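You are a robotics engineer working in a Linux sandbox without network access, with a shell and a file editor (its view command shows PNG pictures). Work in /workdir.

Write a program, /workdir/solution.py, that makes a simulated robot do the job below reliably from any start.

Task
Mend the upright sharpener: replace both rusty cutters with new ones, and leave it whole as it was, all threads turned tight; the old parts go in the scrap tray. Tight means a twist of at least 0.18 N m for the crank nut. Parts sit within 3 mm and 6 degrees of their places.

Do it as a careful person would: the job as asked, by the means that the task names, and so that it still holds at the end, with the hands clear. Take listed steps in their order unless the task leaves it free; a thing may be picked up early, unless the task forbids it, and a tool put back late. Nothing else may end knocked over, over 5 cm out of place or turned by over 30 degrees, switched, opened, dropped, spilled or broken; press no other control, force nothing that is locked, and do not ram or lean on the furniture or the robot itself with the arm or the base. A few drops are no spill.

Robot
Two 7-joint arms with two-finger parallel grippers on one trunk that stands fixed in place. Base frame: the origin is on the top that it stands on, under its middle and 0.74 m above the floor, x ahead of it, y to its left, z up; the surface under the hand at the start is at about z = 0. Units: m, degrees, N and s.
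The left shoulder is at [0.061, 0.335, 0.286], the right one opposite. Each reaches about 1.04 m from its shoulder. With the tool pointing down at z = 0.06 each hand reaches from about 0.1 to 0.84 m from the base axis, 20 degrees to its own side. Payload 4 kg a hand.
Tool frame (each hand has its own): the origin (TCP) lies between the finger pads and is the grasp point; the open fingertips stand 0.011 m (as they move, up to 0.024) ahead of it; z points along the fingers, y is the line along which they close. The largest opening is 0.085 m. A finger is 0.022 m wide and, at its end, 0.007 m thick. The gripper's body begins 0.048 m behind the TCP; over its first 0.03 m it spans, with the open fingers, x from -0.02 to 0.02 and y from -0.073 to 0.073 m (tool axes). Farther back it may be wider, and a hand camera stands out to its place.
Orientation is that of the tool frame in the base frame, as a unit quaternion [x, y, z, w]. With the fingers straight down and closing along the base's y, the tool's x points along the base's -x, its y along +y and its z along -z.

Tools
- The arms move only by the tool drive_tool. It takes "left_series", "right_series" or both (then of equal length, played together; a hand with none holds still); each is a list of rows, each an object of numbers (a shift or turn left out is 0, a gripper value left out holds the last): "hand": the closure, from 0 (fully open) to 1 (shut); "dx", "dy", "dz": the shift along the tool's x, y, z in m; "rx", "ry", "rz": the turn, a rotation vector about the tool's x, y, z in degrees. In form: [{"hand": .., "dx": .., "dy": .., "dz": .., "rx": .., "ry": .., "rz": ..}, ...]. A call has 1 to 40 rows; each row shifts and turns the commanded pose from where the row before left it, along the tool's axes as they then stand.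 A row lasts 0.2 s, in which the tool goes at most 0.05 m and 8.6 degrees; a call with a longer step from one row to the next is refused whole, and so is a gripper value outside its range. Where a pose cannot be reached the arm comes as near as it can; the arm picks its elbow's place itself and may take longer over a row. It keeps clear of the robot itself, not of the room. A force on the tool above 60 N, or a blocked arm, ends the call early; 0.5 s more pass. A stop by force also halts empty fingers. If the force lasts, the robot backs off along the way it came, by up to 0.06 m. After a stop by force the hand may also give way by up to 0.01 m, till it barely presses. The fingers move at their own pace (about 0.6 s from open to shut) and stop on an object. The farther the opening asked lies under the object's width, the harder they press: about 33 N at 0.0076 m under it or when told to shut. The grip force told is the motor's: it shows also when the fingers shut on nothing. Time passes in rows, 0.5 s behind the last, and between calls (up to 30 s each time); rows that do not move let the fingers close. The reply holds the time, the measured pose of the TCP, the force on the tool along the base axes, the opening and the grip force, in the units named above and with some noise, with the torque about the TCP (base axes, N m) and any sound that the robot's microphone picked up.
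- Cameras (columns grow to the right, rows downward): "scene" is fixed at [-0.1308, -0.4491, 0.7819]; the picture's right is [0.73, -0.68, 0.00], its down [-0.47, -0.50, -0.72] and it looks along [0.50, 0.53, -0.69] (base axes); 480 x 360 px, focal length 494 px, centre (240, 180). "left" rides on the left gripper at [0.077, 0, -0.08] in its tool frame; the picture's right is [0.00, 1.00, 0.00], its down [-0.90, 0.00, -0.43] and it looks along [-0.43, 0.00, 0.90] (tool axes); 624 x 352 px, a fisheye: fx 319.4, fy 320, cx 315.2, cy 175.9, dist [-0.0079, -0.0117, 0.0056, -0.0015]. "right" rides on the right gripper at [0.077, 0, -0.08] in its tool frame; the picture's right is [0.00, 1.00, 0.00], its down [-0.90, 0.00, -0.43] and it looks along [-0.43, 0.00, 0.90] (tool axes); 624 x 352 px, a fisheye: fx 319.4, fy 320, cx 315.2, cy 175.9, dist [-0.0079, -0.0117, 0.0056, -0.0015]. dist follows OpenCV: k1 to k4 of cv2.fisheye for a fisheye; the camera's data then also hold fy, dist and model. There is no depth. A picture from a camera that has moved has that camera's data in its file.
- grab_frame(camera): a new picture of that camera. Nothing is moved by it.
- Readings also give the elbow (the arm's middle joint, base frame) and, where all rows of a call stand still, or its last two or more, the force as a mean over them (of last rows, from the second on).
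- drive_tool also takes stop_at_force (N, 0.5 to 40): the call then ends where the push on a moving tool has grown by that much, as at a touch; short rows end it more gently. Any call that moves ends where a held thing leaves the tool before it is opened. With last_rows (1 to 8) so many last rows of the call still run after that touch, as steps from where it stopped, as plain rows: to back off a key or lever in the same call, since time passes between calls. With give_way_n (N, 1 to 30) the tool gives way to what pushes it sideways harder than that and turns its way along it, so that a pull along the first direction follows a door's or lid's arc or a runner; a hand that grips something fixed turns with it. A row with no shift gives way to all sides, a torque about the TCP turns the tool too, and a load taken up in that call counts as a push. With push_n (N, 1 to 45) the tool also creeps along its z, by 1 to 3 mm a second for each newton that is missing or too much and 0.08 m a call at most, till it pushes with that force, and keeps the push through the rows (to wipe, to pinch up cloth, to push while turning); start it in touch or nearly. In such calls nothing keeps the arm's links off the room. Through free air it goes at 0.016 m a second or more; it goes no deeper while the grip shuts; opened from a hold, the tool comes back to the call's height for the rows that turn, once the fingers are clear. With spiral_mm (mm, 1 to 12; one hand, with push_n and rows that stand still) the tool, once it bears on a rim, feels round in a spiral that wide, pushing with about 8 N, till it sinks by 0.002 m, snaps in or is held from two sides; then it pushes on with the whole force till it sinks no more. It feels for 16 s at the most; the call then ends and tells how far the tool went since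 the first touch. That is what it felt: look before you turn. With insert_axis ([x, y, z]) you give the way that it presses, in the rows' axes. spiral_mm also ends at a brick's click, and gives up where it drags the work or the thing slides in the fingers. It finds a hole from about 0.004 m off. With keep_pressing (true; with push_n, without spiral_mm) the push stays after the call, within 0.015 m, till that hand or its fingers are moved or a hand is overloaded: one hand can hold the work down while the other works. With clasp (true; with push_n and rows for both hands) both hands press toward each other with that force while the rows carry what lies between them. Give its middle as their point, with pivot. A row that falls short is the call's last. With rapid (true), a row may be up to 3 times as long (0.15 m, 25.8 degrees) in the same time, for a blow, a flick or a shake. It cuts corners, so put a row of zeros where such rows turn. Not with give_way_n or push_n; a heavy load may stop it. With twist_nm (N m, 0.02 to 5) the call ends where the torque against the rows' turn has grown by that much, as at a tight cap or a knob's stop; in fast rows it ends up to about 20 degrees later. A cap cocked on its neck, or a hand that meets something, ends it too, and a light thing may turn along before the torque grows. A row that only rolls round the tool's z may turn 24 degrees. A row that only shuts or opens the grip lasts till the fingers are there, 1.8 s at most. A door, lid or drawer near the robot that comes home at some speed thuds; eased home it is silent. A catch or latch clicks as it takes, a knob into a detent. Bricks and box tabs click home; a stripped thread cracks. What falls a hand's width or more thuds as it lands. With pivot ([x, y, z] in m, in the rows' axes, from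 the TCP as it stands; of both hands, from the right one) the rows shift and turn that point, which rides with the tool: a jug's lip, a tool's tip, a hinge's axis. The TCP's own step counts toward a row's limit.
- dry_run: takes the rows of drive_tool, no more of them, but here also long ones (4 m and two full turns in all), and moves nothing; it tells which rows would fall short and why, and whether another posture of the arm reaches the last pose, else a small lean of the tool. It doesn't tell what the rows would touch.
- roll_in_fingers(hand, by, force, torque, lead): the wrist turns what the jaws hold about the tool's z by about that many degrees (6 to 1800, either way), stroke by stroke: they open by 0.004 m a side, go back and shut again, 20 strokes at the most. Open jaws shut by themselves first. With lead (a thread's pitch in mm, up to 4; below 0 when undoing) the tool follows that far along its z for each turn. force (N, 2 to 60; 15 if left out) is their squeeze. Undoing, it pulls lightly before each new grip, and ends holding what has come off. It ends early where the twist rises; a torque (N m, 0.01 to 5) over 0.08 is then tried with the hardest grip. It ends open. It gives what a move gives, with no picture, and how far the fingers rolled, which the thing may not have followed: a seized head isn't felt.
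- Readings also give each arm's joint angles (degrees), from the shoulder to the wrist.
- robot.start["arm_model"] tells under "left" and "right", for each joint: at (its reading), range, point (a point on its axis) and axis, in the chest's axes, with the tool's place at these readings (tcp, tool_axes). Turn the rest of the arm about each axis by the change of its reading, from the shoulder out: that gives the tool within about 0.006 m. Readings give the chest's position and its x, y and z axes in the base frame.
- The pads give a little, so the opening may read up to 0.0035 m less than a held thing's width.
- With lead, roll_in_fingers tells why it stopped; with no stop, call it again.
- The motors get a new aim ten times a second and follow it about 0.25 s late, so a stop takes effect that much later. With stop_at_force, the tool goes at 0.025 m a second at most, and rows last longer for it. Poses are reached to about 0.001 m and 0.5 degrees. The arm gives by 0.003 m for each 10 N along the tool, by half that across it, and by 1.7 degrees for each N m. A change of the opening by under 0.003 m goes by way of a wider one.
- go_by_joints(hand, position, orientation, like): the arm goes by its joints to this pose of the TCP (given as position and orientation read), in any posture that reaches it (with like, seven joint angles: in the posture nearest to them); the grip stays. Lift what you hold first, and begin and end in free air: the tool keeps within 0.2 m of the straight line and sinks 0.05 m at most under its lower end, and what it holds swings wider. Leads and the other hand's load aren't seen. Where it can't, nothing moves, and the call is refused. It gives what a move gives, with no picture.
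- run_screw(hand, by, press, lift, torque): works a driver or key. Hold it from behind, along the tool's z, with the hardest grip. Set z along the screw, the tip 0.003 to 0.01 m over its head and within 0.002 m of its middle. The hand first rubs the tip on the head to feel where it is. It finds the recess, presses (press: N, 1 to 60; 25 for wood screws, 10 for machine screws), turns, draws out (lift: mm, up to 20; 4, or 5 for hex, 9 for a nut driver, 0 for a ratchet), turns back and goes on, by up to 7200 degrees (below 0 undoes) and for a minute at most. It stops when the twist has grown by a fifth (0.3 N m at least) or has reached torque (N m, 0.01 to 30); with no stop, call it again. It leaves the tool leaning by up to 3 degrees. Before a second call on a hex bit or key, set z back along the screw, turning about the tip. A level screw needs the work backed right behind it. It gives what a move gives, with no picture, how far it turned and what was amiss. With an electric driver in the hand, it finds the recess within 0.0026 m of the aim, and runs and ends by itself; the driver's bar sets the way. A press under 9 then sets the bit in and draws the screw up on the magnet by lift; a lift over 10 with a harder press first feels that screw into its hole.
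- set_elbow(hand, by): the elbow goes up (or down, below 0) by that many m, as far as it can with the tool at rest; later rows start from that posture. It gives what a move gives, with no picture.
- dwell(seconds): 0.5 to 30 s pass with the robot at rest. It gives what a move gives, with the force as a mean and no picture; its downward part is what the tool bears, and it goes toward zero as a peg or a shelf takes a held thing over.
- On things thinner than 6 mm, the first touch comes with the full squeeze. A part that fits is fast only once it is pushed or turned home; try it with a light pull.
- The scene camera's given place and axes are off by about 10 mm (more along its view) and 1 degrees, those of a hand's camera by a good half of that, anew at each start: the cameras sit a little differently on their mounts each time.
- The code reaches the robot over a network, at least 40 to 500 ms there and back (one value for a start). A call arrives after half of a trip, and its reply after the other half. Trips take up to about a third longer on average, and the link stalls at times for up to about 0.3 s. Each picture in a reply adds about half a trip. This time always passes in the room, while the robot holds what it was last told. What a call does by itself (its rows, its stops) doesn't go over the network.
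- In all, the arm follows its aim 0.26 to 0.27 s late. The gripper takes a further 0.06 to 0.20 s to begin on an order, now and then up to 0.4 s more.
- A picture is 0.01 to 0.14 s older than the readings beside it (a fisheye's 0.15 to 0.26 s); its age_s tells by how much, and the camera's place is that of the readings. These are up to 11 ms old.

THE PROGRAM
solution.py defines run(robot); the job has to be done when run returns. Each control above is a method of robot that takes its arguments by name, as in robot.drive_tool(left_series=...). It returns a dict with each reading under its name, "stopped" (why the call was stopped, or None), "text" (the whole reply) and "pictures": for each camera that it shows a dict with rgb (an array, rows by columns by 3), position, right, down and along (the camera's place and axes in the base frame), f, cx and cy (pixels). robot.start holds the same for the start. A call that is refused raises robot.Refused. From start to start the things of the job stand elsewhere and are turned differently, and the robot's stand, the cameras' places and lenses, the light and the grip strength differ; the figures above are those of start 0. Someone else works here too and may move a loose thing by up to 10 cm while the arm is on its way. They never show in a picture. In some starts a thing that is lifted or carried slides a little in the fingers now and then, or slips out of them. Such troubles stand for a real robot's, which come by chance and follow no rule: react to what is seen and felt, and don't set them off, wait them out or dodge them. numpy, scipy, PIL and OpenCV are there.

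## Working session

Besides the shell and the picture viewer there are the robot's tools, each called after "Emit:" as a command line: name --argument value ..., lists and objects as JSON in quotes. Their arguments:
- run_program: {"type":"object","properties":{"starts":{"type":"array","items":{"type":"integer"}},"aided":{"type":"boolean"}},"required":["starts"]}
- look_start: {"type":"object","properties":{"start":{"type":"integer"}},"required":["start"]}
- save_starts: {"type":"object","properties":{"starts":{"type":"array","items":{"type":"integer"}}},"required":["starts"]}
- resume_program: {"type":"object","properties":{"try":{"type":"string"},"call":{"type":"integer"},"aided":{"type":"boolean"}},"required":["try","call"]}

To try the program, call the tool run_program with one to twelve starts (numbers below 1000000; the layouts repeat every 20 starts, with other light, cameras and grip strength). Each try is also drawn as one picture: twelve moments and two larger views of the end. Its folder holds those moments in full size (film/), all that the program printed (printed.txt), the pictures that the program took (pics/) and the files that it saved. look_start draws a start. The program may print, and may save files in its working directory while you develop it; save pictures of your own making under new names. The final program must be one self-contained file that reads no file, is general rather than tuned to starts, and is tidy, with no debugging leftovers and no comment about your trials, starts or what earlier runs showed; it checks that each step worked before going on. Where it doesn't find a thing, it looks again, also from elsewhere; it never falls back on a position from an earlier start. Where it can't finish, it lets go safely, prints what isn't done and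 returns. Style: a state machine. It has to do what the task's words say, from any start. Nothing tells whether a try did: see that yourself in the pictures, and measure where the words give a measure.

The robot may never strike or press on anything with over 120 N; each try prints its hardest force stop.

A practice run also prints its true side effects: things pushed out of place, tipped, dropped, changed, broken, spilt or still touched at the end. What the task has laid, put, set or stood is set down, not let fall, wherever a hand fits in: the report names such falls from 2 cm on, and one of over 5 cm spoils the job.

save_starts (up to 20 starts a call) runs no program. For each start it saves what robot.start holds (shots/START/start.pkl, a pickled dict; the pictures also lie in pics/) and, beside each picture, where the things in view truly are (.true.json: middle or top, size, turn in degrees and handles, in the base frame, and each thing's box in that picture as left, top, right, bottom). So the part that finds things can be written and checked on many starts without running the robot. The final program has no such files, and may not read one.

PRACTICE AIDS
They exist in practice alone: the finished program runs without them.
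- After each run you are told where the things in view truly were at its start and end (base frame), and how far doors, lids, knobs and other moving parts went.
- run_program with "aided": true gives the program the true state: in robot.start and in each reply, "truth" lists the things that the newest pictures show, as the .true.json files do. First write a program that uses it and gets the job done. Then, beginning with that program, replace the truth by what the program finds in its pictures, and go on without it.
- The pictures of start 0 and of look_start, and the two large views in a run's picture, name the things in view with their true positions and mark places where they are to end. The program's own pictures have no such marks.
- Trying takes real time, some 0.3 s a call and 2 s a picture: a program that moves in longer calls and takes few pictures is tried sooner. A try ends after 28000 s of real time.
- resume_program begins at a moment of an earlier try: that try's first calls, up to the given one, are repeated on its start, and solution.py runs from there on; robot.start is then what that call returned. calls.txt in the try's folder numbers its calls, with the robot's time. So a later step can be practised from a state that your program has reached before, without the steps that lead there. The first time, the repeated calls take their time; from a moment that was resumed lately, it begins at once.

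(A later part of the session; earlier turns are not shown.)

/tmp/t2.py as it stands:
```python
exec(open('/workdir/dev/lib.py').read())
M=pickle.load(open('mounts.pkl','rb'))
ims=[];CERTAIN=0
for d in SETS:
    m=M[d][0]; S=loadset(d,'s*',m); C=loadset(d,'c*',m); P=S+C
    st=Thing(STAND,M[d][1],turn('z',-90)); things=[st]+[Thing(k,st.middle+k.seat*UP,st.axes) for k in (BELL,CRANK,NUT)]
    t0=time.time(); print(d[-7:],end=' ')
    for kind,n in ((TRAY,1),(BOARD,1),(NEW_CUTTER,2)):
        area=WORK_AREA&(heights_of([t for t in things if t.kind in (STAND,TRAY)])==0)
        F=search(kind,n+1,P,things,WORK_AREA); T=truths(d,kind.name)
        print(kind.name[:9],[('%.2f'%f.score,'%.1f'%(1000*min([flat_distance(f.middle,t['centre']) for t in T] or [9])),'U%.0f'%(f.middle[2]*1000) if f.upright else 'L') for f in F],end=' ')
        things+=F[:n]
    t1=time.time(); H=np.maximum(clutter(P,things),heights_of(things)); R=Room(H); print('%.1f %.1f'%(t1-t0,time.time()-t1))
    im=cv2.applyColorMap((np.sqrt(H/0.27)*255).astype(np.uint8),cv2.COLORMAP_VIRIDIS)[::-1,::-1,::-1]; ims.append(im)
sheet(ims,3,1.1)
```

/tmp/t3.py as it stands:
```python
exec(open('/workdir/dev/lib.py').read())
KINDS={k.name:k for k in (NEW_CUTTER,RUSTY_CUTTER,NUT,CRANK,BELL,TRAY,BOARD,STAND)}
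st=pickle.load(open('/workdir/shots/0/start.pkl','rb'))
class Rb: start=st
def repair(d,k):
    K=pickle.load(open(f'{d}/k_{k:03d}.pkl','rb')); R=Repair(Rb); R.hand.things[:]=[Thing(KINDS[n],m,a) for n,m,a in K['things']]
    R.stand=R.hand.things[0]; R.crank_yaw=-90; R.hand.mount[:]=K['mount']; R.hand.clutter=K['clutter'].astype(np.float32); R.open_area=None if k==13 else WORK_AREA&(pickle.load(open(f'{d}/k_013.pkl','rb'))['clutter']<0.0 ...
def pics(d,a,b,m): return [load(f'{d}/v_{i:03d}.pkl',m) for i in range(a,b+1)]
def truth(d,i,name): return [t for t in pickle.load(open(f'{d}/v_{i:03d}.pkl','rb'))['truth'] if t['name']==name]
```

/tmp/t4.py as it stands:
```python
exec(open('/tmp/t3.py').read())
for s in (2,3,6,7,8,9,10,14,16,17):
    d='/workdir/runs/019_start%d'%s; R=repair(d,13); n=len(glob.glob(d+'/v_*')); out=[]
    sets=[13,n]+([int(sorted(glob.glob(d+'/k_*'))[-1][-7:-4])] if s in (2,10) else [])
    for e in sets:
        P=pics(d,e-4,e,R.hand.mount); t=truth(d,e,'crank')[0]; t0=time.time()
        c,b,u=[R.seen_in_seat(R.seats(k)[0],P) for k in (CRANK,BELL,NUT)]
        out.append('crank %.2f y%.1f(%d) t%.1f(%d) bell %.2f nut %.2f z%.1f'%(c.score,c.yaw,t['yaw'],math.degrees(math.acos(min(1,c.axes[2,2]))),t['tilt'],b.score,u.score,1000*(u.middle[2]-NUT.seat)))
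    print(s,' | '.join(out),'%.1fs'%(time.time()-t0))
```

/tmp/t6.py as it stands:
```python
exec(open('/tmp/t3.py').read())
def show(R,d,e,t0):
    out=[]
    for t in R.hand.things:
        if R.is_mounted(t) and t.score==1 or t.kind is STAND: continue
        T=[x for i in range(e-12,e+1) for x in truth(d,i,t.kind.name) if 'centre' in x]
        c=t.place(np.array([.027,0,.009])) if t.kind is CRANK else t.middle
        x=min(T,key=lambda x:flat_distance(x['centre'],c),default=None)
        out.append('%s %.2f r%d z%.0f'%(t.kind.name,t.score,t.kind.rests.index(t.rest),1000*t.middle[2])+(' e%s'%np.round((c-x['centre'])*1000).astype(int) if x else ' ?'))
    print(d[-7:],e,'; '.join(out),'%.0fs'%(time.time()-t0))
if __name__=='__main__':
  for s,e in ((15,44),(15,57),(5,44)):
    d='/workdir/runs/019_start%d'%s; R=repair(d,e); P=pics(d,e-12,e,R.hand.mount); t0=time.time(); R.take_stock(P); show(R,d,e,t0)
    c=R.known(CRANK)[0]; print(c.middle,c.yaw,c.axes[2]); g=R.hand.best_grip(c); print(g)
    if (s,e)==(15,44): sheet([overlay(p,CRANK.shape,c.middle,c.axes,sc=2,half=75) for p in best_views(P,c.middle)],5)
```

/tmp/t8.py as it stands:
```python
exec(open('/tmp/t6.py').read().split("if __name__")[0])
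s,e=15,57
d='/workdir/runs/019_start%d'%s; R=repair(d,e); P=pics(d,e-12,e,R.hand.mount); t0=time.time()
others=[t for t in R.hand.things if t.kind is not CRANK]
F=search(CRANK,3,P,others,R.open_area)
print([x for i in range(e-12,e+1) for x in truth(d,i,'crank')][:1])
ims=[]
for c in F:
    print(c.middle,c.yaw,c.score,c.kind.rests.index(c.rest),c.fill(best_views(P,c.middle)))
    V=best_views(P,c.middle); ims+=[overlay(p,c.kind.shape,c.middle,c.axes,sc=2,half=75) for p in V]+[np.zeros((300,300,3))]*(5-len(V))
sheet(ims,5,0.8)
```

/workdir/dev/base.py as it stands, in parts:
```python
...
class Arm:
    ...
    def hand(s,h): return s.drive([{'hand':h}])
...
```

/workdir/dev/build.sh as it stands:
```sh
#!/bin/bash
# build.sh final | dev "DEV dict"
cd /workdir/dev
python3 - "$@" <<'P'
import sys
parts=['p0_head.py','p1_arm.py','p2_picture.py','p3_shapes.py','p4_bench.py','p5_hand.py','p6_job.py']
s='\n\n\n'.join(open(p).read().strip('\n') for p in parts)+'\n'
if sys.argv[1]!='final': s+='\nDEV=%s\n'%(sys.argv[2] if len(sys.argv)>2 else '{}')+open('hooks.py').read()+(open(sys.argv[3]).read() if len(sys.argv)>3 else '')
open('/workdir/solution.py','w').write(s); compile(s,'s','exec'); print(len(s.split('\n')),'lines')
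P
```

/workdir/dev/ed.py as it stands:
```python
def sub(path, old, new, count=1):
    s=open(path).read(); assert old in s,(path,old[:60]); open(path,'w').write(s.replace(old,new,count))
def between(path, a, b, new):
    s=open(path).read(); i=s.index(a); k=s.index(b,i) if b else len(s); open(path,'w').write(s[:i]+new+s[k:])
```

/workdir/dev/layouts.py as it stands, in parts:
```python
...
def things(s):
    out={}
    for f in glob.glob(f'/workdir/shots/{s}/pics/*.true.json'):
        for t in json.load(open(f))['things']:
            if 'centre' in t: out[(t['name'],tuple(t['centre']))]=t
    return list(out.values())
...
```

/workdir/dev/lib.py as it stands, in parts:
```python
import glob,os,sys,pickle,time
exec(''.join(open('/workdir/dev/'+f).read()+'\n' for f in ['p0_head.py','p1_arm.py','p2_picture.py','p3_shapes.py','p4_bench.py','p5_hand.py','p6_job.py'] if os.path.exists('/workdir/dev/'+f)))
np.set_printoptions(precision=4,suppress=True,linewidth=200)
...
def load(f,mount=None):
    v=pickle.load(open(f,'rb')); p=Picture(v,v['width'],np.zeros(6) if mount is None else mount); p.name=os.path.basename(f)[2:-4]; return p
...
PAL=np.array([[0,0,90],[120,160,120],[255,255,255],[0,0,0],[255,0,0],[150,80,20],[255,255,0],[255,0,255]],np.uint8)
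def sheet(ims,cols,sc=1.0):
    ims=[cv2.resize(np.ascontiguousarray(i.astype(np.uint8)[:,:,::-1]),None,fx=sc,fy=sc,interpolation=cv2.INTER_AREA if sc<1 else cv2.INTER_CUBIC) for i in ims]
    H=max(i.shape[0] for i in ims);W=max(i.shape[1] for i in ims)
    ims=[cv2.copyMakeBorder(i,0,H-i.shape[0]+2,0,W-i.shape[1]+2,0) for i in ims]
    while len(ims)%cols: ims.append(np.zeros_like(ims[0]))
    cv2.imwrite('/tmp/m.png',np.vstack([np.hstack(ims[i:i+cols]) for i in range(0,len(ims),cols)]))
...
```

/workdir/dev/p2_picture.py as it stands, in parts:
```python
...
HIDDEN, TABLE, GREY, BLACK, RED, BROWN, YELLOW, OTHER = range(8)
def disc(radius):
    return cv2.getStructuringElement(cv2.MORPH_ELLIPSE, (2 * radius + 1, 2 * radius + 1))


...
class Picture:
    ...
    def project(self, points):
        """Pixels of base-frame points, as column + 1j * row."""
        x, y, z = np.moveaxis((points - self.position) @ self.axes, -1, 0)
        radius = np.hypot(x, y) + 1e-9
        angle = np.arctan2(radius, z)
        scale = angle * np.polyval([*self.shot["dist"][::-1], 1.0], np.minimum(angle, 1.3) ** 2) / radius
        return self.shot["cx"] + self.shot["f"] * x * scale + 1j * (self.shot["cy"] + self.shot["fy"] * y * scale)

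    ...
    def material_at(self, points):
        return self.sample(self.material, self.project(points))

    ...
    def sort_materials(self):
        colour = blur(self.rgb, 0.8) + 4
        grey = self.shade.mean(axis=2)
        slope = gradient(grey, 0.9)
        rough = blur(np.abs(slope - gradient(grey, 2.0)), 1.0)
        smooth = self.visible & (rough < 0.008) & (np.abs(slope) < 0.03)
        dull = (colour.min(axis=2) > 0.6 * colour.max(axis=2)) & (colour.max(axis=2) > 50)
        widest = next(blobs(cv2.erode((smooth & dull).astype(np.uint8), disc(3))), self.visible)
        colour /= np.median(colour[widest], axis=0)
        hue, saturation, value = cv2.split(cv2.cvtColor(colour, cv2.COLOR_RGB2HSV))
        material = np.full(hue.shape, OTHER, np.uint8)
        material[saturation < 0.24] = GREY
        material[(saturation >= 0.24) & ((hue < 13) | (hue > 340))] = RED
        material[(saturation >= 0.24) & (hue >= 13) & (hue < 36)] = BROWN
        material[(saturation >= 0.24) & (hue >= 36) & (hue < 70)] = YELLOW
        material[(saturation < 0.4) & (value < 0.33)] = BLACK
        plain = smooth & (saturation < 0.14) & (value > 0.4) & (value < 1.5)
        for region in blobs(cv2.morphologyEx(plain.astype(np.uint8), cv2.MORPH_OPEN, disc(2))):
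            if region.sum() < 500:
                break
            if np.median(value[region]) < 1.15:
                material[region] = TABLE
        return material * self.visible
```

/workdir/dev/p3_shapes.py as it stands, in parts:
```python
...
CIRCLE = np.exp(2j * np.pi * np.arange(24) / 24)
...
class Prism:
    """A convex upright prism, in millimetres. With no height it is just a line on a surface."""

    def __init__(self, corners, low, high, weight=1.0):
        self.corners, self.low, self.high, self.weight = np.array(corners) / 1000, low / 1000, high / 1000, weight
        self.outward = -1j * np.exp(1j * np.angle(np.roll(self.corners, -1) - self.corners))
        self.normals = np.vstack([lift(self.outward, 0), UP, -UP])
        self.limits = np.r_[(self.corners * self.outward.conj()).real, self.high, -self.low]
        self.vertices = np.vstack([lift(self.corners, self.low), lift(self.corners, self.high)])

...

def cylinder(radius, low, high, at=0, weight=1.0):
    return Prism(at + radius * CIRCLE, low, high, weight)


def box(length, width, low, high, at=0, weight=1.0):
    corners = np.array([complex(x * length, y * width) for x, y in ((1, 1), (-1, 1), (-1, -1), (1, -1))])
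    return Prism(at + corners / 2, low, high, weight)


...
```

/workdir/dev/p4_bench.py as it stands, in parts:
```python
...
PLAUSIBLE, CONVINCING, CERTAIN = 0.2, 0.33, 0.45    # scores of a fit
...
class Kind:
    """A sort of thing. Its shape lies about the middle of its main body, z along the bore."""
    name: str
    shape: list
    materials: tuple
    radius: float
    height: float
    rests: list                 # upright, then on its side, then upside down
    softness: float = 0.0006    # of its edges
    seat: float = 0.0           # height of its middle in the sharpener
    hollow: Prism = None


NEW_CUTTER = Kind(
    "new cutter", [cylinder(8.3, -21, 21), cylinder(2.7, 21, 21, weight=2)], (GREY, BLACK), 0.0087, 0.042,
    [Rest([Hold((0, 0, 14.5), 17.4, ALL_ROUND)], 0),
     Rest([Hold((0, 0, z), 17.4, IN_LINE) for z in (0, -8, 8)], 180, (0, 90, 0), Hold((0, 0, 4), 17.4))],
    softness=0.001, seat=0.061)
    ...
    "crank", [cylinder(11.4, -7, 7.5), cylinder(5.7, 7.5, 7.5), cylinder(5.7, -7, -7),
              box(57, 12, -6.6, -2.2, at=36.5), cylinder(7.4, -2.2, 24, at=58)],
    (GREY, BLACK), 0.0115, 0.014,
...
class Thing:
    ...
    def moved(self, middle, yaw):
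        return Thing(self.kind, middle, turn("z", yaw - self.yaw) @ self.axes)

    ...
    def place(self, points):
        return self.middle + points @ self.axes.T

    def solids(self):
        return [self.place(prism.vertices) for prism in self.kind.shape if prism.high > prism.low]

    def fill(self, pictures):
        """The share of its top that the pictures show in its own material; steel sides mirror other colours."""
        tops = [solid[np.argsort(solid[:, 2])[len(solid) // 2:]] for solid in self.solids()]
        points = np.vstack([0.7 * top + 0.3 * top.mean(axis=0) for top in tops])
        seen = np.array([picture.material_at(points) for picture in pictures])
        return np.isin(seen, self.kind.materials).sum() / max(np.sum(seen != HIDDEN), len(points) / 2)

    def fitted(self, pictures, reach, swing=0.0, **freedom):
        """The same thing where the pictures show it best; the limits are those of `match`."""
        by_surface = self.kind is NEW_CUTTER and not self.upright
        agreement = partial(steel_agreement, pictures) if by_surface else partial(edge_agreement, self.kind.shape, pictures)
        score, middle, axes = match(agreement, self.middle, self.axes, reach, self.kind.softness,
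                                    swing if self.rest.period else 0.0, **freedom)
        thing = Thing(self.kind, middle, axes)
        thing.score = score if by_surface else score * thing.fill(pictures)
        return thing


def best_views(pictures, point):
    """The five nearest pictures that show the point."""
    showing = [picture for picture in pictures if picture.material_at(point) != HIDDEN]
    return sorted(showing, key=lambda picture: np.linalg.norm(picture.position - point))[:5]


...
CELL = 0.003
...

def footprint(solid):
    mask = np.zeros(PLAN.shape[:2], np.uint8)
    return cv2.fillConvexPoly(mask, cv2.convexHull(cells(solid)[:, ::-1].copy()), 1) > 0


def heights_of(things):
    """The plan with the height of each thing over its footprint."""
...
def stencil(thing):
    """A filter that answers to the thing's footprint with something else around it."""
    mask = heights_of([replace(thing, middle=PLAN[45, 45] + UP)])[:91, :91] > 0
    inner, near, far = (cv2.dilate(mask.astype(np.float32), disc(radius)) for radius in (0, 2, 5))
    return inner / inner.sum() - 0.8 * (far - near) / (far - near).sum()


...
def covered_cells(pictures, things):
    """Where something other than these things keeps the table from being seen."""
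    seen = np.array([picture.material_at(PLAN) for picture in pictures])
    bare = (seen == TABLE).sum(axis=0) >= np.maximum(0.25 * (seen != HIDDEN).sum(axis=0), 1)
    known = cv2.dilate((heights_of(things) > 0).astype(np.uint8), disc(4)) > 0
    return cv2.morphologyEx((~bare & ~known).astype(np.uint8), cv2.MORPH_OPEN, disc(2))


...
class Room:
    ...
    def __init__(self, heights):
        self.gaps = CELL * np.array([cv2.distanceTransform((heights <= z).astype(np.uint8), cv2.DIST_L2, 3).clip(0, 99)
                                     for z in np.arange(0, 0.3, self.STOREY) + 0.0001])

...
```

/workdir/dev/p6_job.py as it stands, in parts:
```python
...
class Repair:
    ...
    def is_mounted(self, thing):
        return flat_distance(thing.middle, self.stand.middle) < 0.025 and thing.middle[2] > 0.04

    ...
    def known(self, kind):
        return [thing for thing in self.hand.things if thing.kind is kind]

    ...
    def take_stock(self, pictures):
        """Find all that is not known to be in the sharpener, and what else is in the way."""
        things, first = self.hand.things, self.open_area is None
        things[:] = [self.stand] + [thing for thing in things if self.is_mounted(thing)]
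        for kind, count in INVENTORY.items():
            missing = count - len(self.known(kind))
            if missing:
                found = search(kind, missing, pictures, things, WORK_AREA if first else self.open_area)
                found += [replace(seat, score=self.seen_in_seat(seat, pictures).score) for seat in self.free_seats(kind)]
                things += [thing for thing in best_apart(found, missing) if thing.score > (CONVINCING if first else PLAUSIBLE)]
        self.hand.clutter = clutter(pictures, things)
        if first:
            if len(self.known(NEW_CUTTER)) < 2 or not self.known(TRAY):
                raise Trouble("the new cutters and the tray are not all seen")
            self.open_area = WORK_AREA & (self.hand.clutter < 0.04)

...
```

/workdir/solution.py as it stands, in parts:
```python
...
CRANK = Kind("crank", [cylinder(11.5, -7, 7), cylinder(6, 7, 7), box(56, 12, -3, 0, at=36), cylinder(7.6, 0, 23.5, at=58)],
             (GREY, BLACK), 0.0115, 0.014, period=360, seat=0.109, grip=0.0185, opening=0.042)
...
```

View /tmp/m.png

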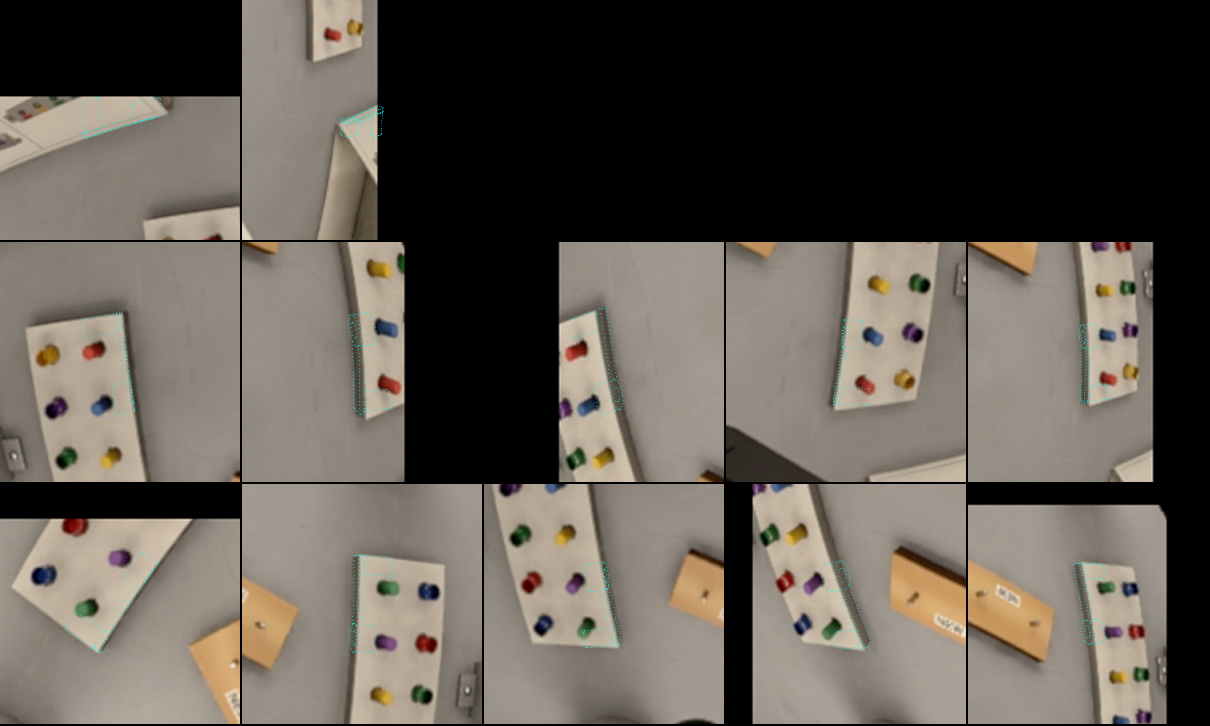

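```bash
cd /workdir/dev && cat > /tmp/p.py <<'E'
exec(open('/workdir/dev/ed.py').read())
sub('p3_shapes.py','''    def __init__(self, corners, low, high, weight=1.0):
        self.corners, self.low, self.high, self.weight = np.array(corners) / 1000, low / 1000, high / 1000, weight
''','''    def __init__(self, corners, low, high, weight=1.0, materials=()):
        self.corners, self.low, self.high = np.array(corners) / 1000, low / 1000, high / 1000
        self.weight, self.materials = weight, materials
''')
sub('p3_shapes.py','''def cylinder(radius, low, high, at=0, weight=1.0):
    return Prism(at + radius * CIRCLE, low, high, weight)


def box(length, width, low, high, at=0, weight=1.0):''','''def cylinder(radius, low, high, at=0, **looks):
    return Prism(at + radius * CIRCLE, low, high, **looks)


def box(length, width, low, high, at=0):''')
sub('p3_shapes.py','corners / 2, low, high, weight)','corners / 2, low, high)')
sub('p4_bench.py','cylinder(7.4, -2.2, 24, at=58)]','cylinder(7.4, -2.2, 24, at=58, materials=(BLACK,))]')
between('p4_bench.py','    def solids(self):','    def fitted(','''    def solids(self):
        return [self.place(prism.vertices) for prism in self.kind.solids]

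    def fill(self, pictures):
        """The share of its top that the pictures show in its own material; steel sides mirror other colours."""
        matching = showing = 0
        for prism, solid in zip(self.kind.solids, self.solids()):
            top = solid[np.argsort(solid[:, 2])[len(solid) // 2:]]
            seen = np.array([picture.material_at(0.7 * top + 0.3 * top.mean(axis=0)) for picture in pictures])
            matching += np.isin(seen, prism.materials or self.kind.materials).sum()
            showing += max(np.sum(seen != HIDDEN), len(top) / 2)
        return matching / showing

''')
sub('p4_bench.py','''    hollow: Prism = None

''','''    hollow: Prism = None

    @property
    def solids(self):
        return [prism for prism in self.shape if prism.high > prism.low]

''')
sub('p4_bench.py','''def footprint(solid):''','''def widened(mask, by):
    return cv2.dilate(mask.astype(np.uint8), disc(round(by / CELL))) > 0


def footprint(solid):''')
sub('p4_bench.py',"known = cv2.dilate((heights_of(things) > 0).astype(np.uint8), disc(4)) > 0","known = widened(heights_of(things) > 0, 0.012)")
sub('p4_bench.py',"inner, near, far = (cv2.dilate(mask.astype(np.float32), disc(radius)) for radius in (0, 2, 5))","inner, near, far = (widened(mask, by).astype(np.float32) for by in (0, 0.006, 0.015))")
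sub('p6_job.py',"WORK_AREA & (self.hand.clutter < 0.04)","WORK_AREA & ~widened(self.hand.clutter > 0.04, 0.012)")
sub('p6_job.py','''        things[:] = [self.stand] + [thing for thing in things if self.is_mounted(thing)]
''','''        in_place = [thing.fitted(best_views(pictures, thing.middle), 0.004, 6)
                    for thing in things if thing is not self.stand and not self.is_mounted(thing)]
        things[:] = [self.stand, *filter(self.is_mounted, things), *(thing for thing in in_place if thing.score > CERTAIN)]
''')
sub('/tmp/t3.py',"WORK_AREA&(pickle.load(open(f'{d}/k_013.pkl','rb'))['clutter']<0.04)","WORK_AREA&~widened(pickle.load(open(f'{d}/k_013.pkl','rb'))['clutter']>0.04,0.012)")
E
python3 /tmp/p.py && python3 /tmp/t6.py; python3 /tmp/t8.py; grep -n "box(.*weight" p*.py
```

```text
start15 44 scrap tray 0.64 r0 z14 e[ 1 -1 -1]; cutter board 0.60 r0 z6 e[ 0  0 -6]; crank nut 0.66 r0 z8 e[ 0  0 -1]; rusty cutter 0.62 r0 z25 e[0 0 0]; rusty cutter 0.53 r0 z25 e[ 0 -1  0]; crank 0.25 r2 z21 e[1 0 1] 29s
[ 0.3488 -0.0668  0.0212] 8.245047574895692 [-0.2167 -0.9761  0.0188]
Grip(position=array([ 0.0197, -0.0566,  0.0084]), yaw=180, pitch=-22.0, width=0.015)
start15 57 scrap tray 0.66 r0 z14 e[ 0 -1 -1]; cutter board 0.59 r0 z6 e[ 0  0 -6]; crank nut 0.66 r0 z8 e[ 0  0 -1]; rusty cutter 0.61 r0 z25 e[-1  0  0]; rusty cutter 0.57 r0 z25 e[-1 -1  0]; crank 0.25 r2 z20 e[1 0 0] 31s
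[ 0.3488 -0.0671  0.0203] 8.457751859482944 [-0.2098 -0.9776  0.017 ]
Grip(position=array([ 0.0197, -0.0567,  0.0089]), yaw=180, pitch=-22.0, width=0.015)
_start5 44 scrap tray 0.70 r0 z14 e[ 0  0 -1]; cutter board 0.56 r0 z6 e[ 0  1 -6]; crank nut 0.66 r0 z8 e[-1  1 -1]; rusty cutter 0.66 r0 z25 e[-1 -1  0]; rusty cutter 0.61 r0 z25 e[0 0 0]; crank 0.42 r0 z7 e[ 0 -1  0] 32s
[ 0.4071 -0.0591  0.007 ] -85.41666666666669 [0. 0. 1.]
Grip(position=array([0.058 , 0.    , 0.0286]), yaw=45, pitch=0, width=0.015)
[{'name': 'crank', 'centre': [0.361, -0.092, 0.015], 'size': [0.078, 0.023, 0.031], 'yaw': -81.0, 'tilt': 92, 'foot_top_z': [-0.005, 0.035]}]
[ 0.3488 -0.0671  0.0203] 8.457751859482944 0.2549967849139805 2 0.5841121495327103
[0.5842 0.3489 0.0099] 84.91128867879307 0.12841226229075053 1 0.5384615384615384
[0.5556 0.3479 0.0114] 80.41666666666667 0.10524355310859346 1 0.6086956521739131
p4_bench.py:84:STAND = Kind("sharpener", [box(110, 90, 2, 11), cylinder(33, 11, 40, weight=0.3), cylinder(6, 40, 133, weight=0.3)],
```

```bash
cd /workdir/dev && python3 /tmp/t4.py 2>&1 | tail -15 | cut -c1-220
```

```text
2 crank 0.24 y-89.5(-90) t0.0(0) bell 0.10 nut 0.45 z0.5 | crank 0.27 y-90.4(-91) t0.0(0) bell 0.11 nut 0.45 z0.5 | crank 0.24 y-88.9(-89) t0.0(5) bell 0.11 nut 0.46 z8.3 3.9s
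3 crank 0.23 y-89.3(-90) t0.0(0) bell 0.08 nut 0.42 z0.5 | crank 0.22 y-87.8(-88) t0.0(0) bell 0.10 nut 0.42 z0.0 3.3s
6 crank 0.32 y-89.1(-90) t0.0(0) bell 0.12 nut 0.51 z0.5 | crank 0.34 y-89.9(-91) t0.0(0) bell 0.12 nut 0.52 z0.5 3.8s
7 crank 0.28 y-89.4(-90) t0.0(0) bell 0.10 nut 0.47 z0.0 | crank 0.26 y-88.3(-89) t0.0(0) bell 0.10 nut 0.47 z0.5 3.3s
8 crank 0.31 y-89.9(-90) t0.0(0) bell 0.09 nut 0.48 z0.5 | crank 0.25 y-88.8(-89) t0.0(0) bell 0.09 nut 0.50 z0.5 3.3s
9 crank 0.27 y-89.7(-90) t0.0(0) bell 0.11 nut 0.57 z0.5 | crank 0.30 y-89.6(-90) t0.0(0) bell 0.11 nut 0.53 z0.5 4.1s
10 crank 0.28 y-89.5(-90) t0.0(0) bell 0.10 nut 0.47 z0.5 | crank 0.33 y-90.2(-91) t0.0(0) bell 0.10 nut 0.50 z0.5 | crank 0.31 y-88.7(-89) t0.0(5) bell 0.10 nut 0.58 z8.3 3.4s
14 crank 0.29 y-89.7(-90) t0.0(0) bell 0.11 nut 0.51 z0.5 | crank 0.31 y-91.1(-92) t0.0(0) bell 0.11 nut 0.52 z0.5 3.0s
16 crank 0.22 y-89.2(-90) t0.0(0) bell 0.10 nut 0.50 z0.5 | crank 0.26 y-88.6(-89) t0.0(0) bell 0.10 nut 0.49 z0.5 2.9s
17 crank 0.28 y-90.0(-90) t0.0(0) bell 0.10 nut 0.49 z0.5 | crank 0.26 y-93.7(-94) t0.0(0) bell 0.09 nut 0.49 z0.5 3.2s
```

```bash
cd /workdir/dev && cat > /tmp/t9.py <<'E'
exec(open('/tmp/t3.py').read())
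ims=[]
for s in (2,3,16,15):
    d='/workdir/runs/019_start%d'%s; R=repair(d,13); P=pics(d,9,13,R.hand.mount)
    c=R.known(CRANK)[0]; c=c.moved(c.middle,-90)
    for prism,solid in zip(c.kind.solids,c.solids()):
        top = solid[np.argsort(solid[:, 2])[len(solid) // 2:]]
        seen = np.array([p.material_at(0.7 * top + 0.3 * top.mean(axis=0)) for p in P])
        print(s,np.bincount(seen.ravel(),minlength=8))
    for p in (P[0],P[2],P[4]):
        q=p.project(c.place(np.array([.04,0,0.01]))); x,y=int(q.real),int(q.imag)
        sl=np.s_[max(y-70,0):y+70,max(x-70,0):x+70]
        ims+=[p.rgb[sl],PAL[p.material][sl]]
sheet(ims,6,1.3)
E
python3 /tmp/t9.py
```

```text
2 [ 0  0 15  0  0 23 82  0]
2 [2 0 7 7 0 1 3 0]
2 [46  0 23 44  0  3  4  0]
3 [ 0  0 18  4  0 14 84  0]
3 [3 0 6 6 0 2 3 0]
3 [64  0 17 38  0  0  1  0]
16 [ 0  0 13  5  1 14 87  0]
16 [2 0 7 7 0 1 3 0]
16 [57  0 29 29  0  2  3  0]
15 [ 0  0 11  3  0 25 81  0]
15 [1 0 7 7 0 2 3 0]
15 [35  0 32 45  0  6  2  0]
```

View /tmp/m.png

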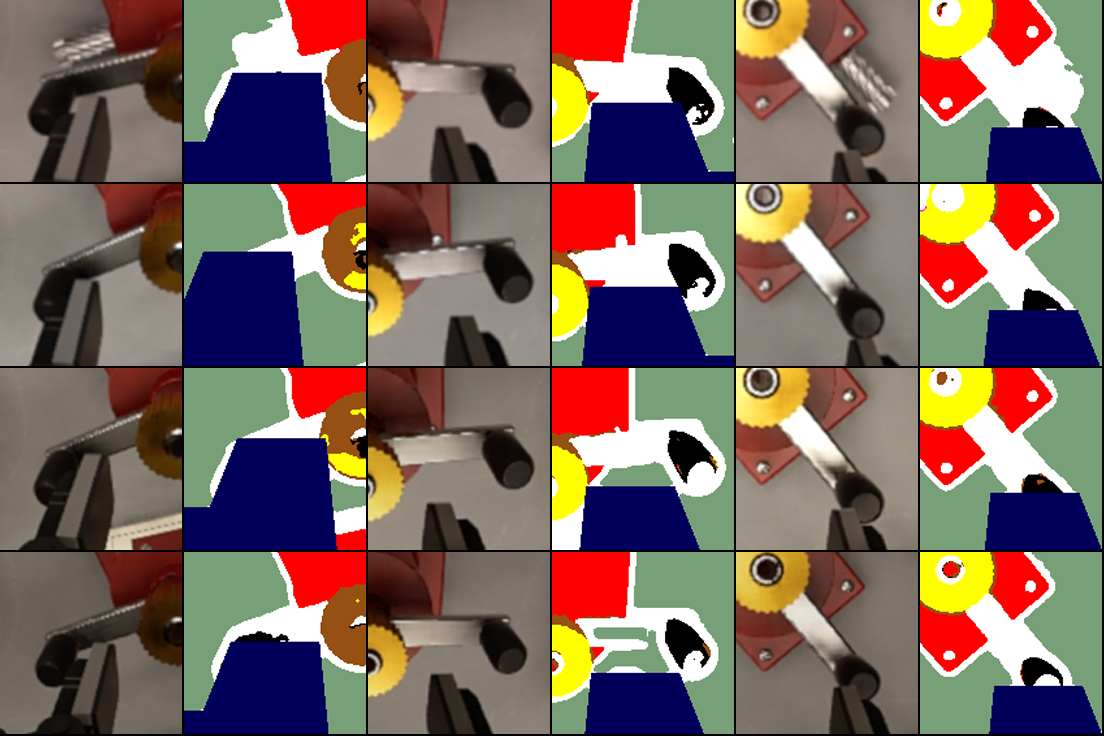

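```bash
cd /workdir/dev && sed -i 's/material\[(saturation < 0.4) & (value < 0.33)\] = BLACK/material[(saturation < 0.4) \& (value < 0.5)] = BLACK/' p2_picture.py && (python3 /tmp/t4.py 2>&1 | tail -15 | cut -c1-150 & python3 /tmp/t8.py; wait); python3 /tmp/t2.py | cut -c1-260
```

```text
[{'name': 'crank', 'centre': [0.361, -0.092, 0.015], 'size': [0.078, 0.023, 0.031], 'yaw': -81.0, 'tilt': 92, 'foot_top_z': [-0.005, 0.035]}]
[ 0.3488 -0.0671  0.0203] 8.457751859482944 0.29749624906631056 2 0.6588785046728972
[0.5842 0.3489 0.0099] 84.91128867879307 0.12841226229075053 1 0.5384615384615384
[ 0.3617 -0.1227  0.0047] 10.94702126274819 0.12045739940445478 3 0.6396761133603239
2 crank 0.32 y-89.5(-90) t0.0(0) bell 0.10 nut 0.45 z0.5 | crank 0.33 y-90.4(-91) t0.0(0) bell 0.11 nut 0.45 z0.5 | crank 0.30 y-88.9(-89) t0.0(5) bel
3 crank 0.34 y-89.3(-90) t0.0(0) bell 0.08 nut 0.42 z0.5 | crank 0.30 y-87.8(-88) t0.0(0) bell 0.10 nut 0.42 z0.0 9.6s
6 crank 0.38 y-89.1(-90) t0.0(0) bell 0.12 nut 0.51 z0.5 | crank 0.39 y-89.9(-91) t0.0(0) bell 0.12 nut 0.52 z0.5 8.8s
7 crank 0.34 y-89.4(-90) t0.0(0) bell 0.10 nut 0.47 z0.0 | crank 0.36 y-88.3(-89) t0.0(0) bell 0.10 nut 0.47 z0.5 6.0s
8 crank 0.41 y-89.9(-90) t0.0(0) bell 0.09 nut 0.48 z0.5 | crank 0.40 y-88.8(-89) t0.0(0) bell 0.09 nut 0.50 z0.5 4.0s
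9 crank 0.34 y-89.7(-90) t0.0(0) bell 0.11 nut 0.57 z0.5 | crank 0.37 y-89.6(-90) t0.0(0) bell 0.11 nut 0.53 z0.5 4.5s
10 crank 0.34 y-89.5(-90) t0.0(0) bell 0.10 nut 0.47 z0.5 | crank 0.37 y-90.2(-91) t0.0(0) bell 0.10 nut 0.50 z0.5 | crank 0.36 y-88.7(-89) t0.0(5) be
14 crank 0.33 y-89.7(-90) t0.0(0) bell 0.11 nut 0.51 z0.5 | crank 0.36 y-91.1(-92) t0.0(0) bell 0.11 nut 0.52 z0.5 3.9s
16 crank 0.35 y-89.2(-90) t0.0(0) bell 0.10 nut 0.50 z0.5 | crank 0.35 y-88.6(-89) t0.0(0) bell 0.10 nut 0.49 z0.5 3.0s
17 crank 0.42 y-90.0(-90) t0.0(0) bell 0.10 nut 0.49 z0.5 | crank 0.37 y-93.7(-94) t0.0(0) bell 0.09 nut 0.49 z0.5 4.0s
_start0 scrap tra [('0.74', '1.8', 'U14'), ('0.01', '281.2', 'U14')] cutter bo [('0.55', '0.4', 'U6'), ('0.13', '334.0', 'U6')] new cutte [('0.64', '0.3', 'U21'), ('0.62', '0.7', 'U21'), ('0.27', '270.9', 'L')] 7.9 0.4
_start1 scrap tra [('0.71', '1.6', 'U14'), ('0.06', '114.7', 'U14')] cutter bo [('0.54', '1.7', 'U6'), ('0.12', '525.5', 'U6')] new cutte [('0.57', '1.1', 'U21'), ('0.52', '0.8', 'L'), ('0.29', '126.9', 'L')] 8.0 0.4
_start6 scrap tra [('0.67', '1.0', 'U14'), ('0.06', '114.2', 'U14')] cutter bo [('0.56', '0.9', 'U6'), ('0.14', '513.9', 'U6')] new cutte [('0.67', '1.1', 'U21'), ('0.52', '1.3', 'U21'), ('0.27', '131.5', 'L')] 10.9 0.5
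_start8 scrap tra [('0.67', '1.1', 'U14'), ('0.08', '117.7', 'U14')] cutter bo [('0.55', '0.7', 'U6'), ('0.14', '488.2', 'U6')] new cutte [('0.58', '0.9', 'U21'), ('0.54', '0.3', 'U21'), ('0.25', '187.9', 'L')] 9.2 0.4
_start9 scrap tra [('0.73', '0.9', 'U14'), ('0.07', '115.5', 'U14')] cutter bo [('0.48', '0.3', 'U6'), ('0.17', '474.2', 'U6')] new cutte [('0.65', '0.2', 'U21'), ('0.56', '1.5', 'L'), ('0.26', '456.0', 'L')] 9.0 0.4
start10 scrap tra [('0.70', '1.4', 'U14'), ('0.01', '399.4', 'U14')] cutter bo [('0.55', '1.4', 'U6'), ('0.07', '489.1', 'U6')] new cutte [('0.59', '0.7', 'U21'), ('0.58', '0.5', 'U21'), ('0.26', '601.9', 'L')] 9.3 0.4
start11 scrap tra [('0.70', '1.0', 'U14'), ('0.07', '116.3', 'U14')] cutter bo [('0.55', '0.7', 'U6'), ('0.16', '489.2', 'U6')] new cutte [('0.54', '1.2', 'U21'), ('0.50', '1.1', 'U21'), ('0.25', '255.5', 'L')] 8.5 0.5
start12 scrap tra [('0.67', '1.2', 'U14'), ('0.04', '118.2', 'U14')] cutter bo [('0.57', '1.4', 'U6'), ('0.10', '487.9', 'U6')] new cutte [('0.52', '0.9', 'U21'), ('0.52', '0.6', 'U21'), ('0.31', '199.9', 'L')] 8.5 0.5
start14 scrap tra [('0.74', '1.1', 'U14'), ('0.08', '116.5', 'U14')] cutter bo [('0.57', '1.1', 'U6'), ('0.12', '490.7', 'U6')] new cutte [('0.62', '0.7', 'U21'), ('0.61', '1.7', 'L'), ('0.30', '115.0', 'L')] 9.4 0.4
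start15 scrap tra [('0.70', '1.3', 'U14'), ('0.06', '117.7', 'U14')] cutter bo [('0.47', '0.3', 'U6'), ('0.12', '525.9', 'U6')] new cutte [('0.56', '0.4', 'U21'), ('0.52', '0.2', 'U33'), ('0.29', '428.0', 'L')] 8.5 0.4
start17 scrap tra [('0.75', '1.4', 'U14'), ('0.01', '183.9', 'U14')] cutter bo [('0.51', '1.2', 'U6'), ('0.13', '178.8', 'U6')] new cutte [('0.53', '1.6', 'U21'), ('0.46', '4.4', 'L'), ('0.25', '264.4', 'L')] 8.5 0.4
start19 scrap tra [('0.69', '0.8', 'U14'), ('0.01', '399.7', 'U14')] cutter bo [('0.57', '0.1', 'U6'), ('0.11', '489.9', 'U6')] new cutte [('0.60', '0.8', 'U21'), ('0.60', '0.5', 'U21'), ('0.34', '203.2', 'L')] 9.2 0.5
```

```bash
cd /workdir/dev && ./build.sh dev "dict(save=1,)" && df -h /workdir | tail -1
```

```text
1626 lines
/dev/vda        252G  2.7G   79G   4% /
```

Emit:
run_program --starts '[4,5]' --aided true

```text
start 4: the program ran to its end; ended at 972 s after 410 calls; force stops 0; side effects: none; picture: runs/020_start4/film.png
truly, at the start (base frame, m): new cutter middle [0.231, 0.256, 0.021], turned 174.0 degrees; new cutter middle [0.203, -0.006, 0.021], turned 166.0 degrees; bell housing middle [0.33, -0.02, 0.068], turned -90.0 degrees; crank middle [0.33, -0.047, 0.118], turned -90.0 degrees; crank nut middle [0.33, -0.02, 0.123], turned -90.0 degrees; scrap tray top [0.27, -0.265, 0.004], turned -90.0 degrees; leaflet middle [0.533, -0.112, 0.133], turned -74.0 degrees; scrap tray middle [0.27, -0.265, 0.015], turned -90.0 degrees; cutter board middle [0.27, 0.15, 0.012], turned -90.0 degrees; eraser plug middle [0.347, 0.323, 0.019], turned -90.0 degrees; eraser plug middle [0.389, 0.323, 0.019], turned -90.0 degrees; eraser plug middle [0.305, 0.323, 0.019], turned -90.0 degrees; eraser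 plug middle [0.263, 0.323, 0.019], turned -90.0 degrees
truly, at the end (base frame, m): new cutter middle [0.33, -0.003, 0.061], turned -36.0 degrees; new cutter middle [0.33, -0.037, 0.061], turned 91.0 degrees; bell housing middle [0.33, -0.02, 0.068], turned -102.0 degrees; crank middle [0.331, -0.047, 0.117], turned -89.0 degrees; crank nut middle [0.33, -0.02, 0.123], turned 69.0 degrees; rusty cutter middle [0.249, -0.246, 0.025], turned 180.0 degrees; rusty cutter middle [0.294, -0.295, 0.025], turned -45.0 degrees; scrap tray top [0.27, -0.265, 0.004], turned -90.0 degrees; scrap tray middle [0.27, -0.265, 0.015], turned -90.0 degrees; leaflet middle [0.533, -0.112, 0.133], turned -74.0 degrees; leaflet middle [0.589, 0.57, 0.133], turned -90.0 degrees; jumbo pencil middle [0.389, 0.79, 0.077], turned -40.0 degrees; jumbo pencil middle [0.347, 0.79, 0.077], turned -90.0 degrees; jumbo pencil middle [0.305, 0.79, 0.077], turned 10.0 degrees; jumbo pencil middle [0.263, 0.79, 0.077], turned -15.0 degrees; jumbo pencil middle [0.221, 0.79, 0.077], turned -65.0 degrees
The sharpener is mended.
clock 972 real 1388 calls 410 troubles 0

start 5: the program ran to its end; ended at 871 s after 388 calls; force stops 0; side effects: none; picture: runs/020_start5/film.png
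truly, at the start (base frame, m): new cutter middle [0.178, 0.077, 0.021], turned 135.0 degrees; new cutter middle [0.323, 0.163, 0.021], turned -49.0 degrees; bell housing middle [0.28, 0.03, 0.068], turned -90.0 degrees; crank middle [0.28, 0.003, 0.118], turned -90.0 degrees; crank nut middle [0.28, 0.03, 0.123], turned -90.0 degrees; scrap tray top [0.22, -0.215, 0.004], turned -90.0 degrees; leaflet middle [0.544, 0.087, 0.133], turned -83.0 degrees; scrap tray middle [0.22, -0.215, 0.015], turned -90.0 degrees; cutter board middle [0.22, 0.2, 0.012], turned -90.0 degrees
truly, at the end (base frame, m): new cutter middle [0.28, 0.012, 0.061], turned 59.0 degrees; new cutter middle [0.28, 0.047, 0.061], turned -111.0 degrees; bell housing middle [0.28, 0.03, 0.068], turned -91.0 degrees; crank middle [0.28, 0.003, 0.117], turned -90.0 degrees; crank nut middle [0.28, 0.03, 0.123], turned 62.0 degrees; rusty cutter middle [0.246, -0.251, 0.025], turned -165.0 degrees; rusty cutter middle [0.245, -0.179, 0.025], turned -15.0 degrees; scrap tray top [0.22, -0.215, 0.004], turned -90.0 degrees; scrap tray middle [0.22, -0.215, 0.015], turned -90.0 degrees; leaflet middle [0.539, 0.62, 0.133], turned -90.0 degrees; ferrule middle [0.339, 0.417, 0.017], turned -90.0 degrees; jumbo pencil middle [0.339, 0.84, 0.077], turned -40.0 degrees; ferrule middle [0.297, 0.417, 0.017], turned -90.0 degrees; jumbo pencil middle [0.297, 0.84, 0.077], turned -90.0 degrees; eraser plug middle [0.339, 0.373, 0.019], turned -90.0 degrees; ferrule middle [0.255, 0.417, 0.017], turned -90.0 degrees
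The sharpener is mended.
clock 871 real 1304 calls 388 troubles 0
```

```bash
cd /workdir/dev && for s in 4 5; do echo "== $s"; grep -E "seat |leant|thud|crack|swing_crank|nut_is_fast [0-9]|TROUBLE|  stock|^     " /workdir/runs/020_start$s/log.txt | cut -c1-200; done
```

```text
== 4
> seen_in_seat crank [ 0.3298 -0.0202  0.109 ] y-90
  seat crank 0.32 [ 0.3298 -0.0202  0.109 ] y-89.6
  stock 
     sharpener [ 0.3298 -0.0202  0.    ] y-90 r0 1.00 
     rusty cutter [ 0.3298 -0.0377  0.061 ] y-90 r0 1.00 
     rusty cutter [ 0.3298 -0.0027  0.061 ] y-90 r0 1.00 
     bell housing [ 0.3298 -0.0202  0.068 ] y-90 r0 1.00 
     crank [ 0.3298 -0.0202  0.109 ] y-90 r0 1.00 
     crank nut [ 0.3298 -0.0202  0.1235] y-90 r0 1.00 
     scrap tray [ 0.2711 -0.2658  0.014 ] y90 r0 0.71 
     cutter board [0.2699 0.1503 0.006 ] y90 r0 0.56 
     new cutter [ 0.2027 -0.006   0.021 ] y0 r0 0.64 
     new cutter [0.2313 0.2565 0.021 ] y0 r0 0.61
< nut_is_fast 1.0
< nut_is_fast 0.0
> seen_in_seat rusty cutter [ 0.3298 -0.0377  0.061 ] y-90
  seat rusty cutter 0.49 [ 0.3303 -0.0379  0.061 ] y-90.0
> seen_in_seat rusty cutter [ 0.3298 -0.0027  0.061 ] y-90
  seat rusty cutter 0.51 [ 0.3303 -0.0029  0.061 ] y-90.0
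> seen_in_seat new cutter [ 0.3298 -0.0377  0.061 ] y-75
  seat new cutter 0.47 [ 0.3301 -0.0376  0.061 ] y-75.0
> seen_in_seat new cutter [ 0.3298 -0.0027  0.061 ] y150
  seat new cutter 0.49 [ 0.3301 -0.0031  0.061 ] y150.0
> seen_in_seat crank [ 0.3298 -0.0202  0.109 ] y-90
  seat crank 0.37 [ 0.3298 -0.0202  0.109 ] y-92.2
> swing_crank crank [ 0.3298 -0.0202  0.109 ] y-92
> seen_in_seat crank [ 0.3298 -0.0202  0.109 ] y-90
  seat crank 0.29 [ 0.3298 -0.0202  0.109 ] y-87.3
< nut_is_fast 1.0
> seen_in_seat crank nut [ 0.3298 -0.0202  0.1235] y-90
  seat crank nut 0.39 [ 0.3302 -0.0204  0.1235] y-90.0
> seen_in_seat crank [ 0.3298 -0.0202  0.109 ] y-90
  seat crank 0.27 [ 0.3298 -0.0202  0.109 ] y-88.5
  stock 
     sharpener [ 0.3298 -0.0202  0.    ] y-90 r0 1.00 
     new cutter [ 0.3298 -0.0377  0.061 ] y-75 r0 1.00 
     new cutter [ 0.3298 -0.0027  0.061 ] y150 r0 1.00 
     bell housing [ 0.3298 -0.0202  0.068 ] y-90 r0 1.00 
     crank [ 0.3298 -0.0202  0.109 ] y-90 r0 1.00 
     crank nut [ 0.3298 -0.0202  0.1235] y-90 r0 1.00 
     scrap tray [ 0.271  -0.2658  0.014 ] y90 r0 0.70 
     cutter board [0.2699 0.1505 0.006 ] y90 r0 0.57 
     rusty cutter [ 0.2944 -0.2955  0.025 ] y-45 r0 0.61 
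     rusty cutter [ 0.2486 -0.2472  0.025 ] y-180 r0 0.64
== 5
> seen_in_seat crank [0.2799 0.03   0.109 ] y-90
  seat crank 0.34 [0.2799 0.03   0.109 ] y-89.6
  stock 
     sharpener [0.2799 0.03   0.    ] y-90 r0 1.00 
     rusty cutter [0.2799 0.0125 0.061 ] y-90 r0 1.00 
     rusty cutter [0.28   0.0475 0.061 ] y-90 r0 1.00 
     bell housing [0.2799 0.03   0.068 ] y-90 r0 1.00 
     crank [0.2799 0.03   0.109 ] y-90 r0 1.00 
     crank nut [0.2799 0.03   0.1235] y-90 r0 1.00 
     scrap tray [ 0.2207 -0.2158  0.014 ] y90 r0 0.73 
     cutter board [0.22   0.2007 0.006 ] y90 r0 0.59 
     new cutter [0.178  0.0772 0.021 ] y0 r0 0.58 
     new cutter [0.3236 0.1635 0.021 ] y0 r0 0.58
< nut_is_fast 1.0
< nut_is_fast 0.0
> seen_in_seat rusty cutter [0.2799 0.0125 0.061 ] y-90
  seat rusty cutter 0.44 [0.2803 0.012  0.061 ] y-90.1
> seen_in_seat rusty cutter [0.28   0.0475 0.061 ] y-90
  seat rusty cutter 0.51 [0.2805 0.047  0.061 ] y-90.1
> seen_in_seat new cutter [0.2799 0.0125 0.061 ] y-75
  seat new cutter 0.45 [0.2799 0.0123 0.061 ] y-75.1
> seen_in_seat new cutter [0.28   0.0475 0.061 ] y-60
  seat new cutter 0.46 [0.2803 0.047  0.061 ] y-60.1
> seen_in_seat crank [0.2799 0.03   0.109 ] y-90
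  seat crank 0.38 [0.2799 0.03   0.109 ] y-88.6
< nut_is_fast 1.0
> seen_in_seat crank nut [0.2799 0.03   0.1235] y-90
  seat crank nut 0.45 [0.2802 0.0297 0.124 ] y-90.1
> seen_in_seat crank [0.2799 0.03   0.109 ] y-90
  seat crank 0.37 [0.2799 0.03   0.109 ] y-89.9
  stock 
     sharpener [0.2799 0.03   0.    ] y-90 r0 1.00 
     new cutter [0.2799 0.0125 0.061 ] y-75 r0 1.00 
     new cutter [0.28   0.0475 0.061 ] y-60 r0 1.00 
     bell housing [0.2799 0.03   0.068 ] y-90 r0 1.00 
     crank [0.2799 0.03   0.109 ] y-90 r0 1.00 
     crank nut [0.2799 0.03   0.1235] y-90 r0 1.00 
     scrap tray [ 0.2205 -0.2155  0.014 ] y90 r0 0.67 
     cutter board [0.22   0.2005 0.006 ] y90 r0 0.58 
     rusty cutter [ 0.2457 -0.1795  0.025 ] y-15 r0 0.67 
     rusty cutter [ 0.2461 -0.2513  0.025 ] y-165 r0 0.61
```

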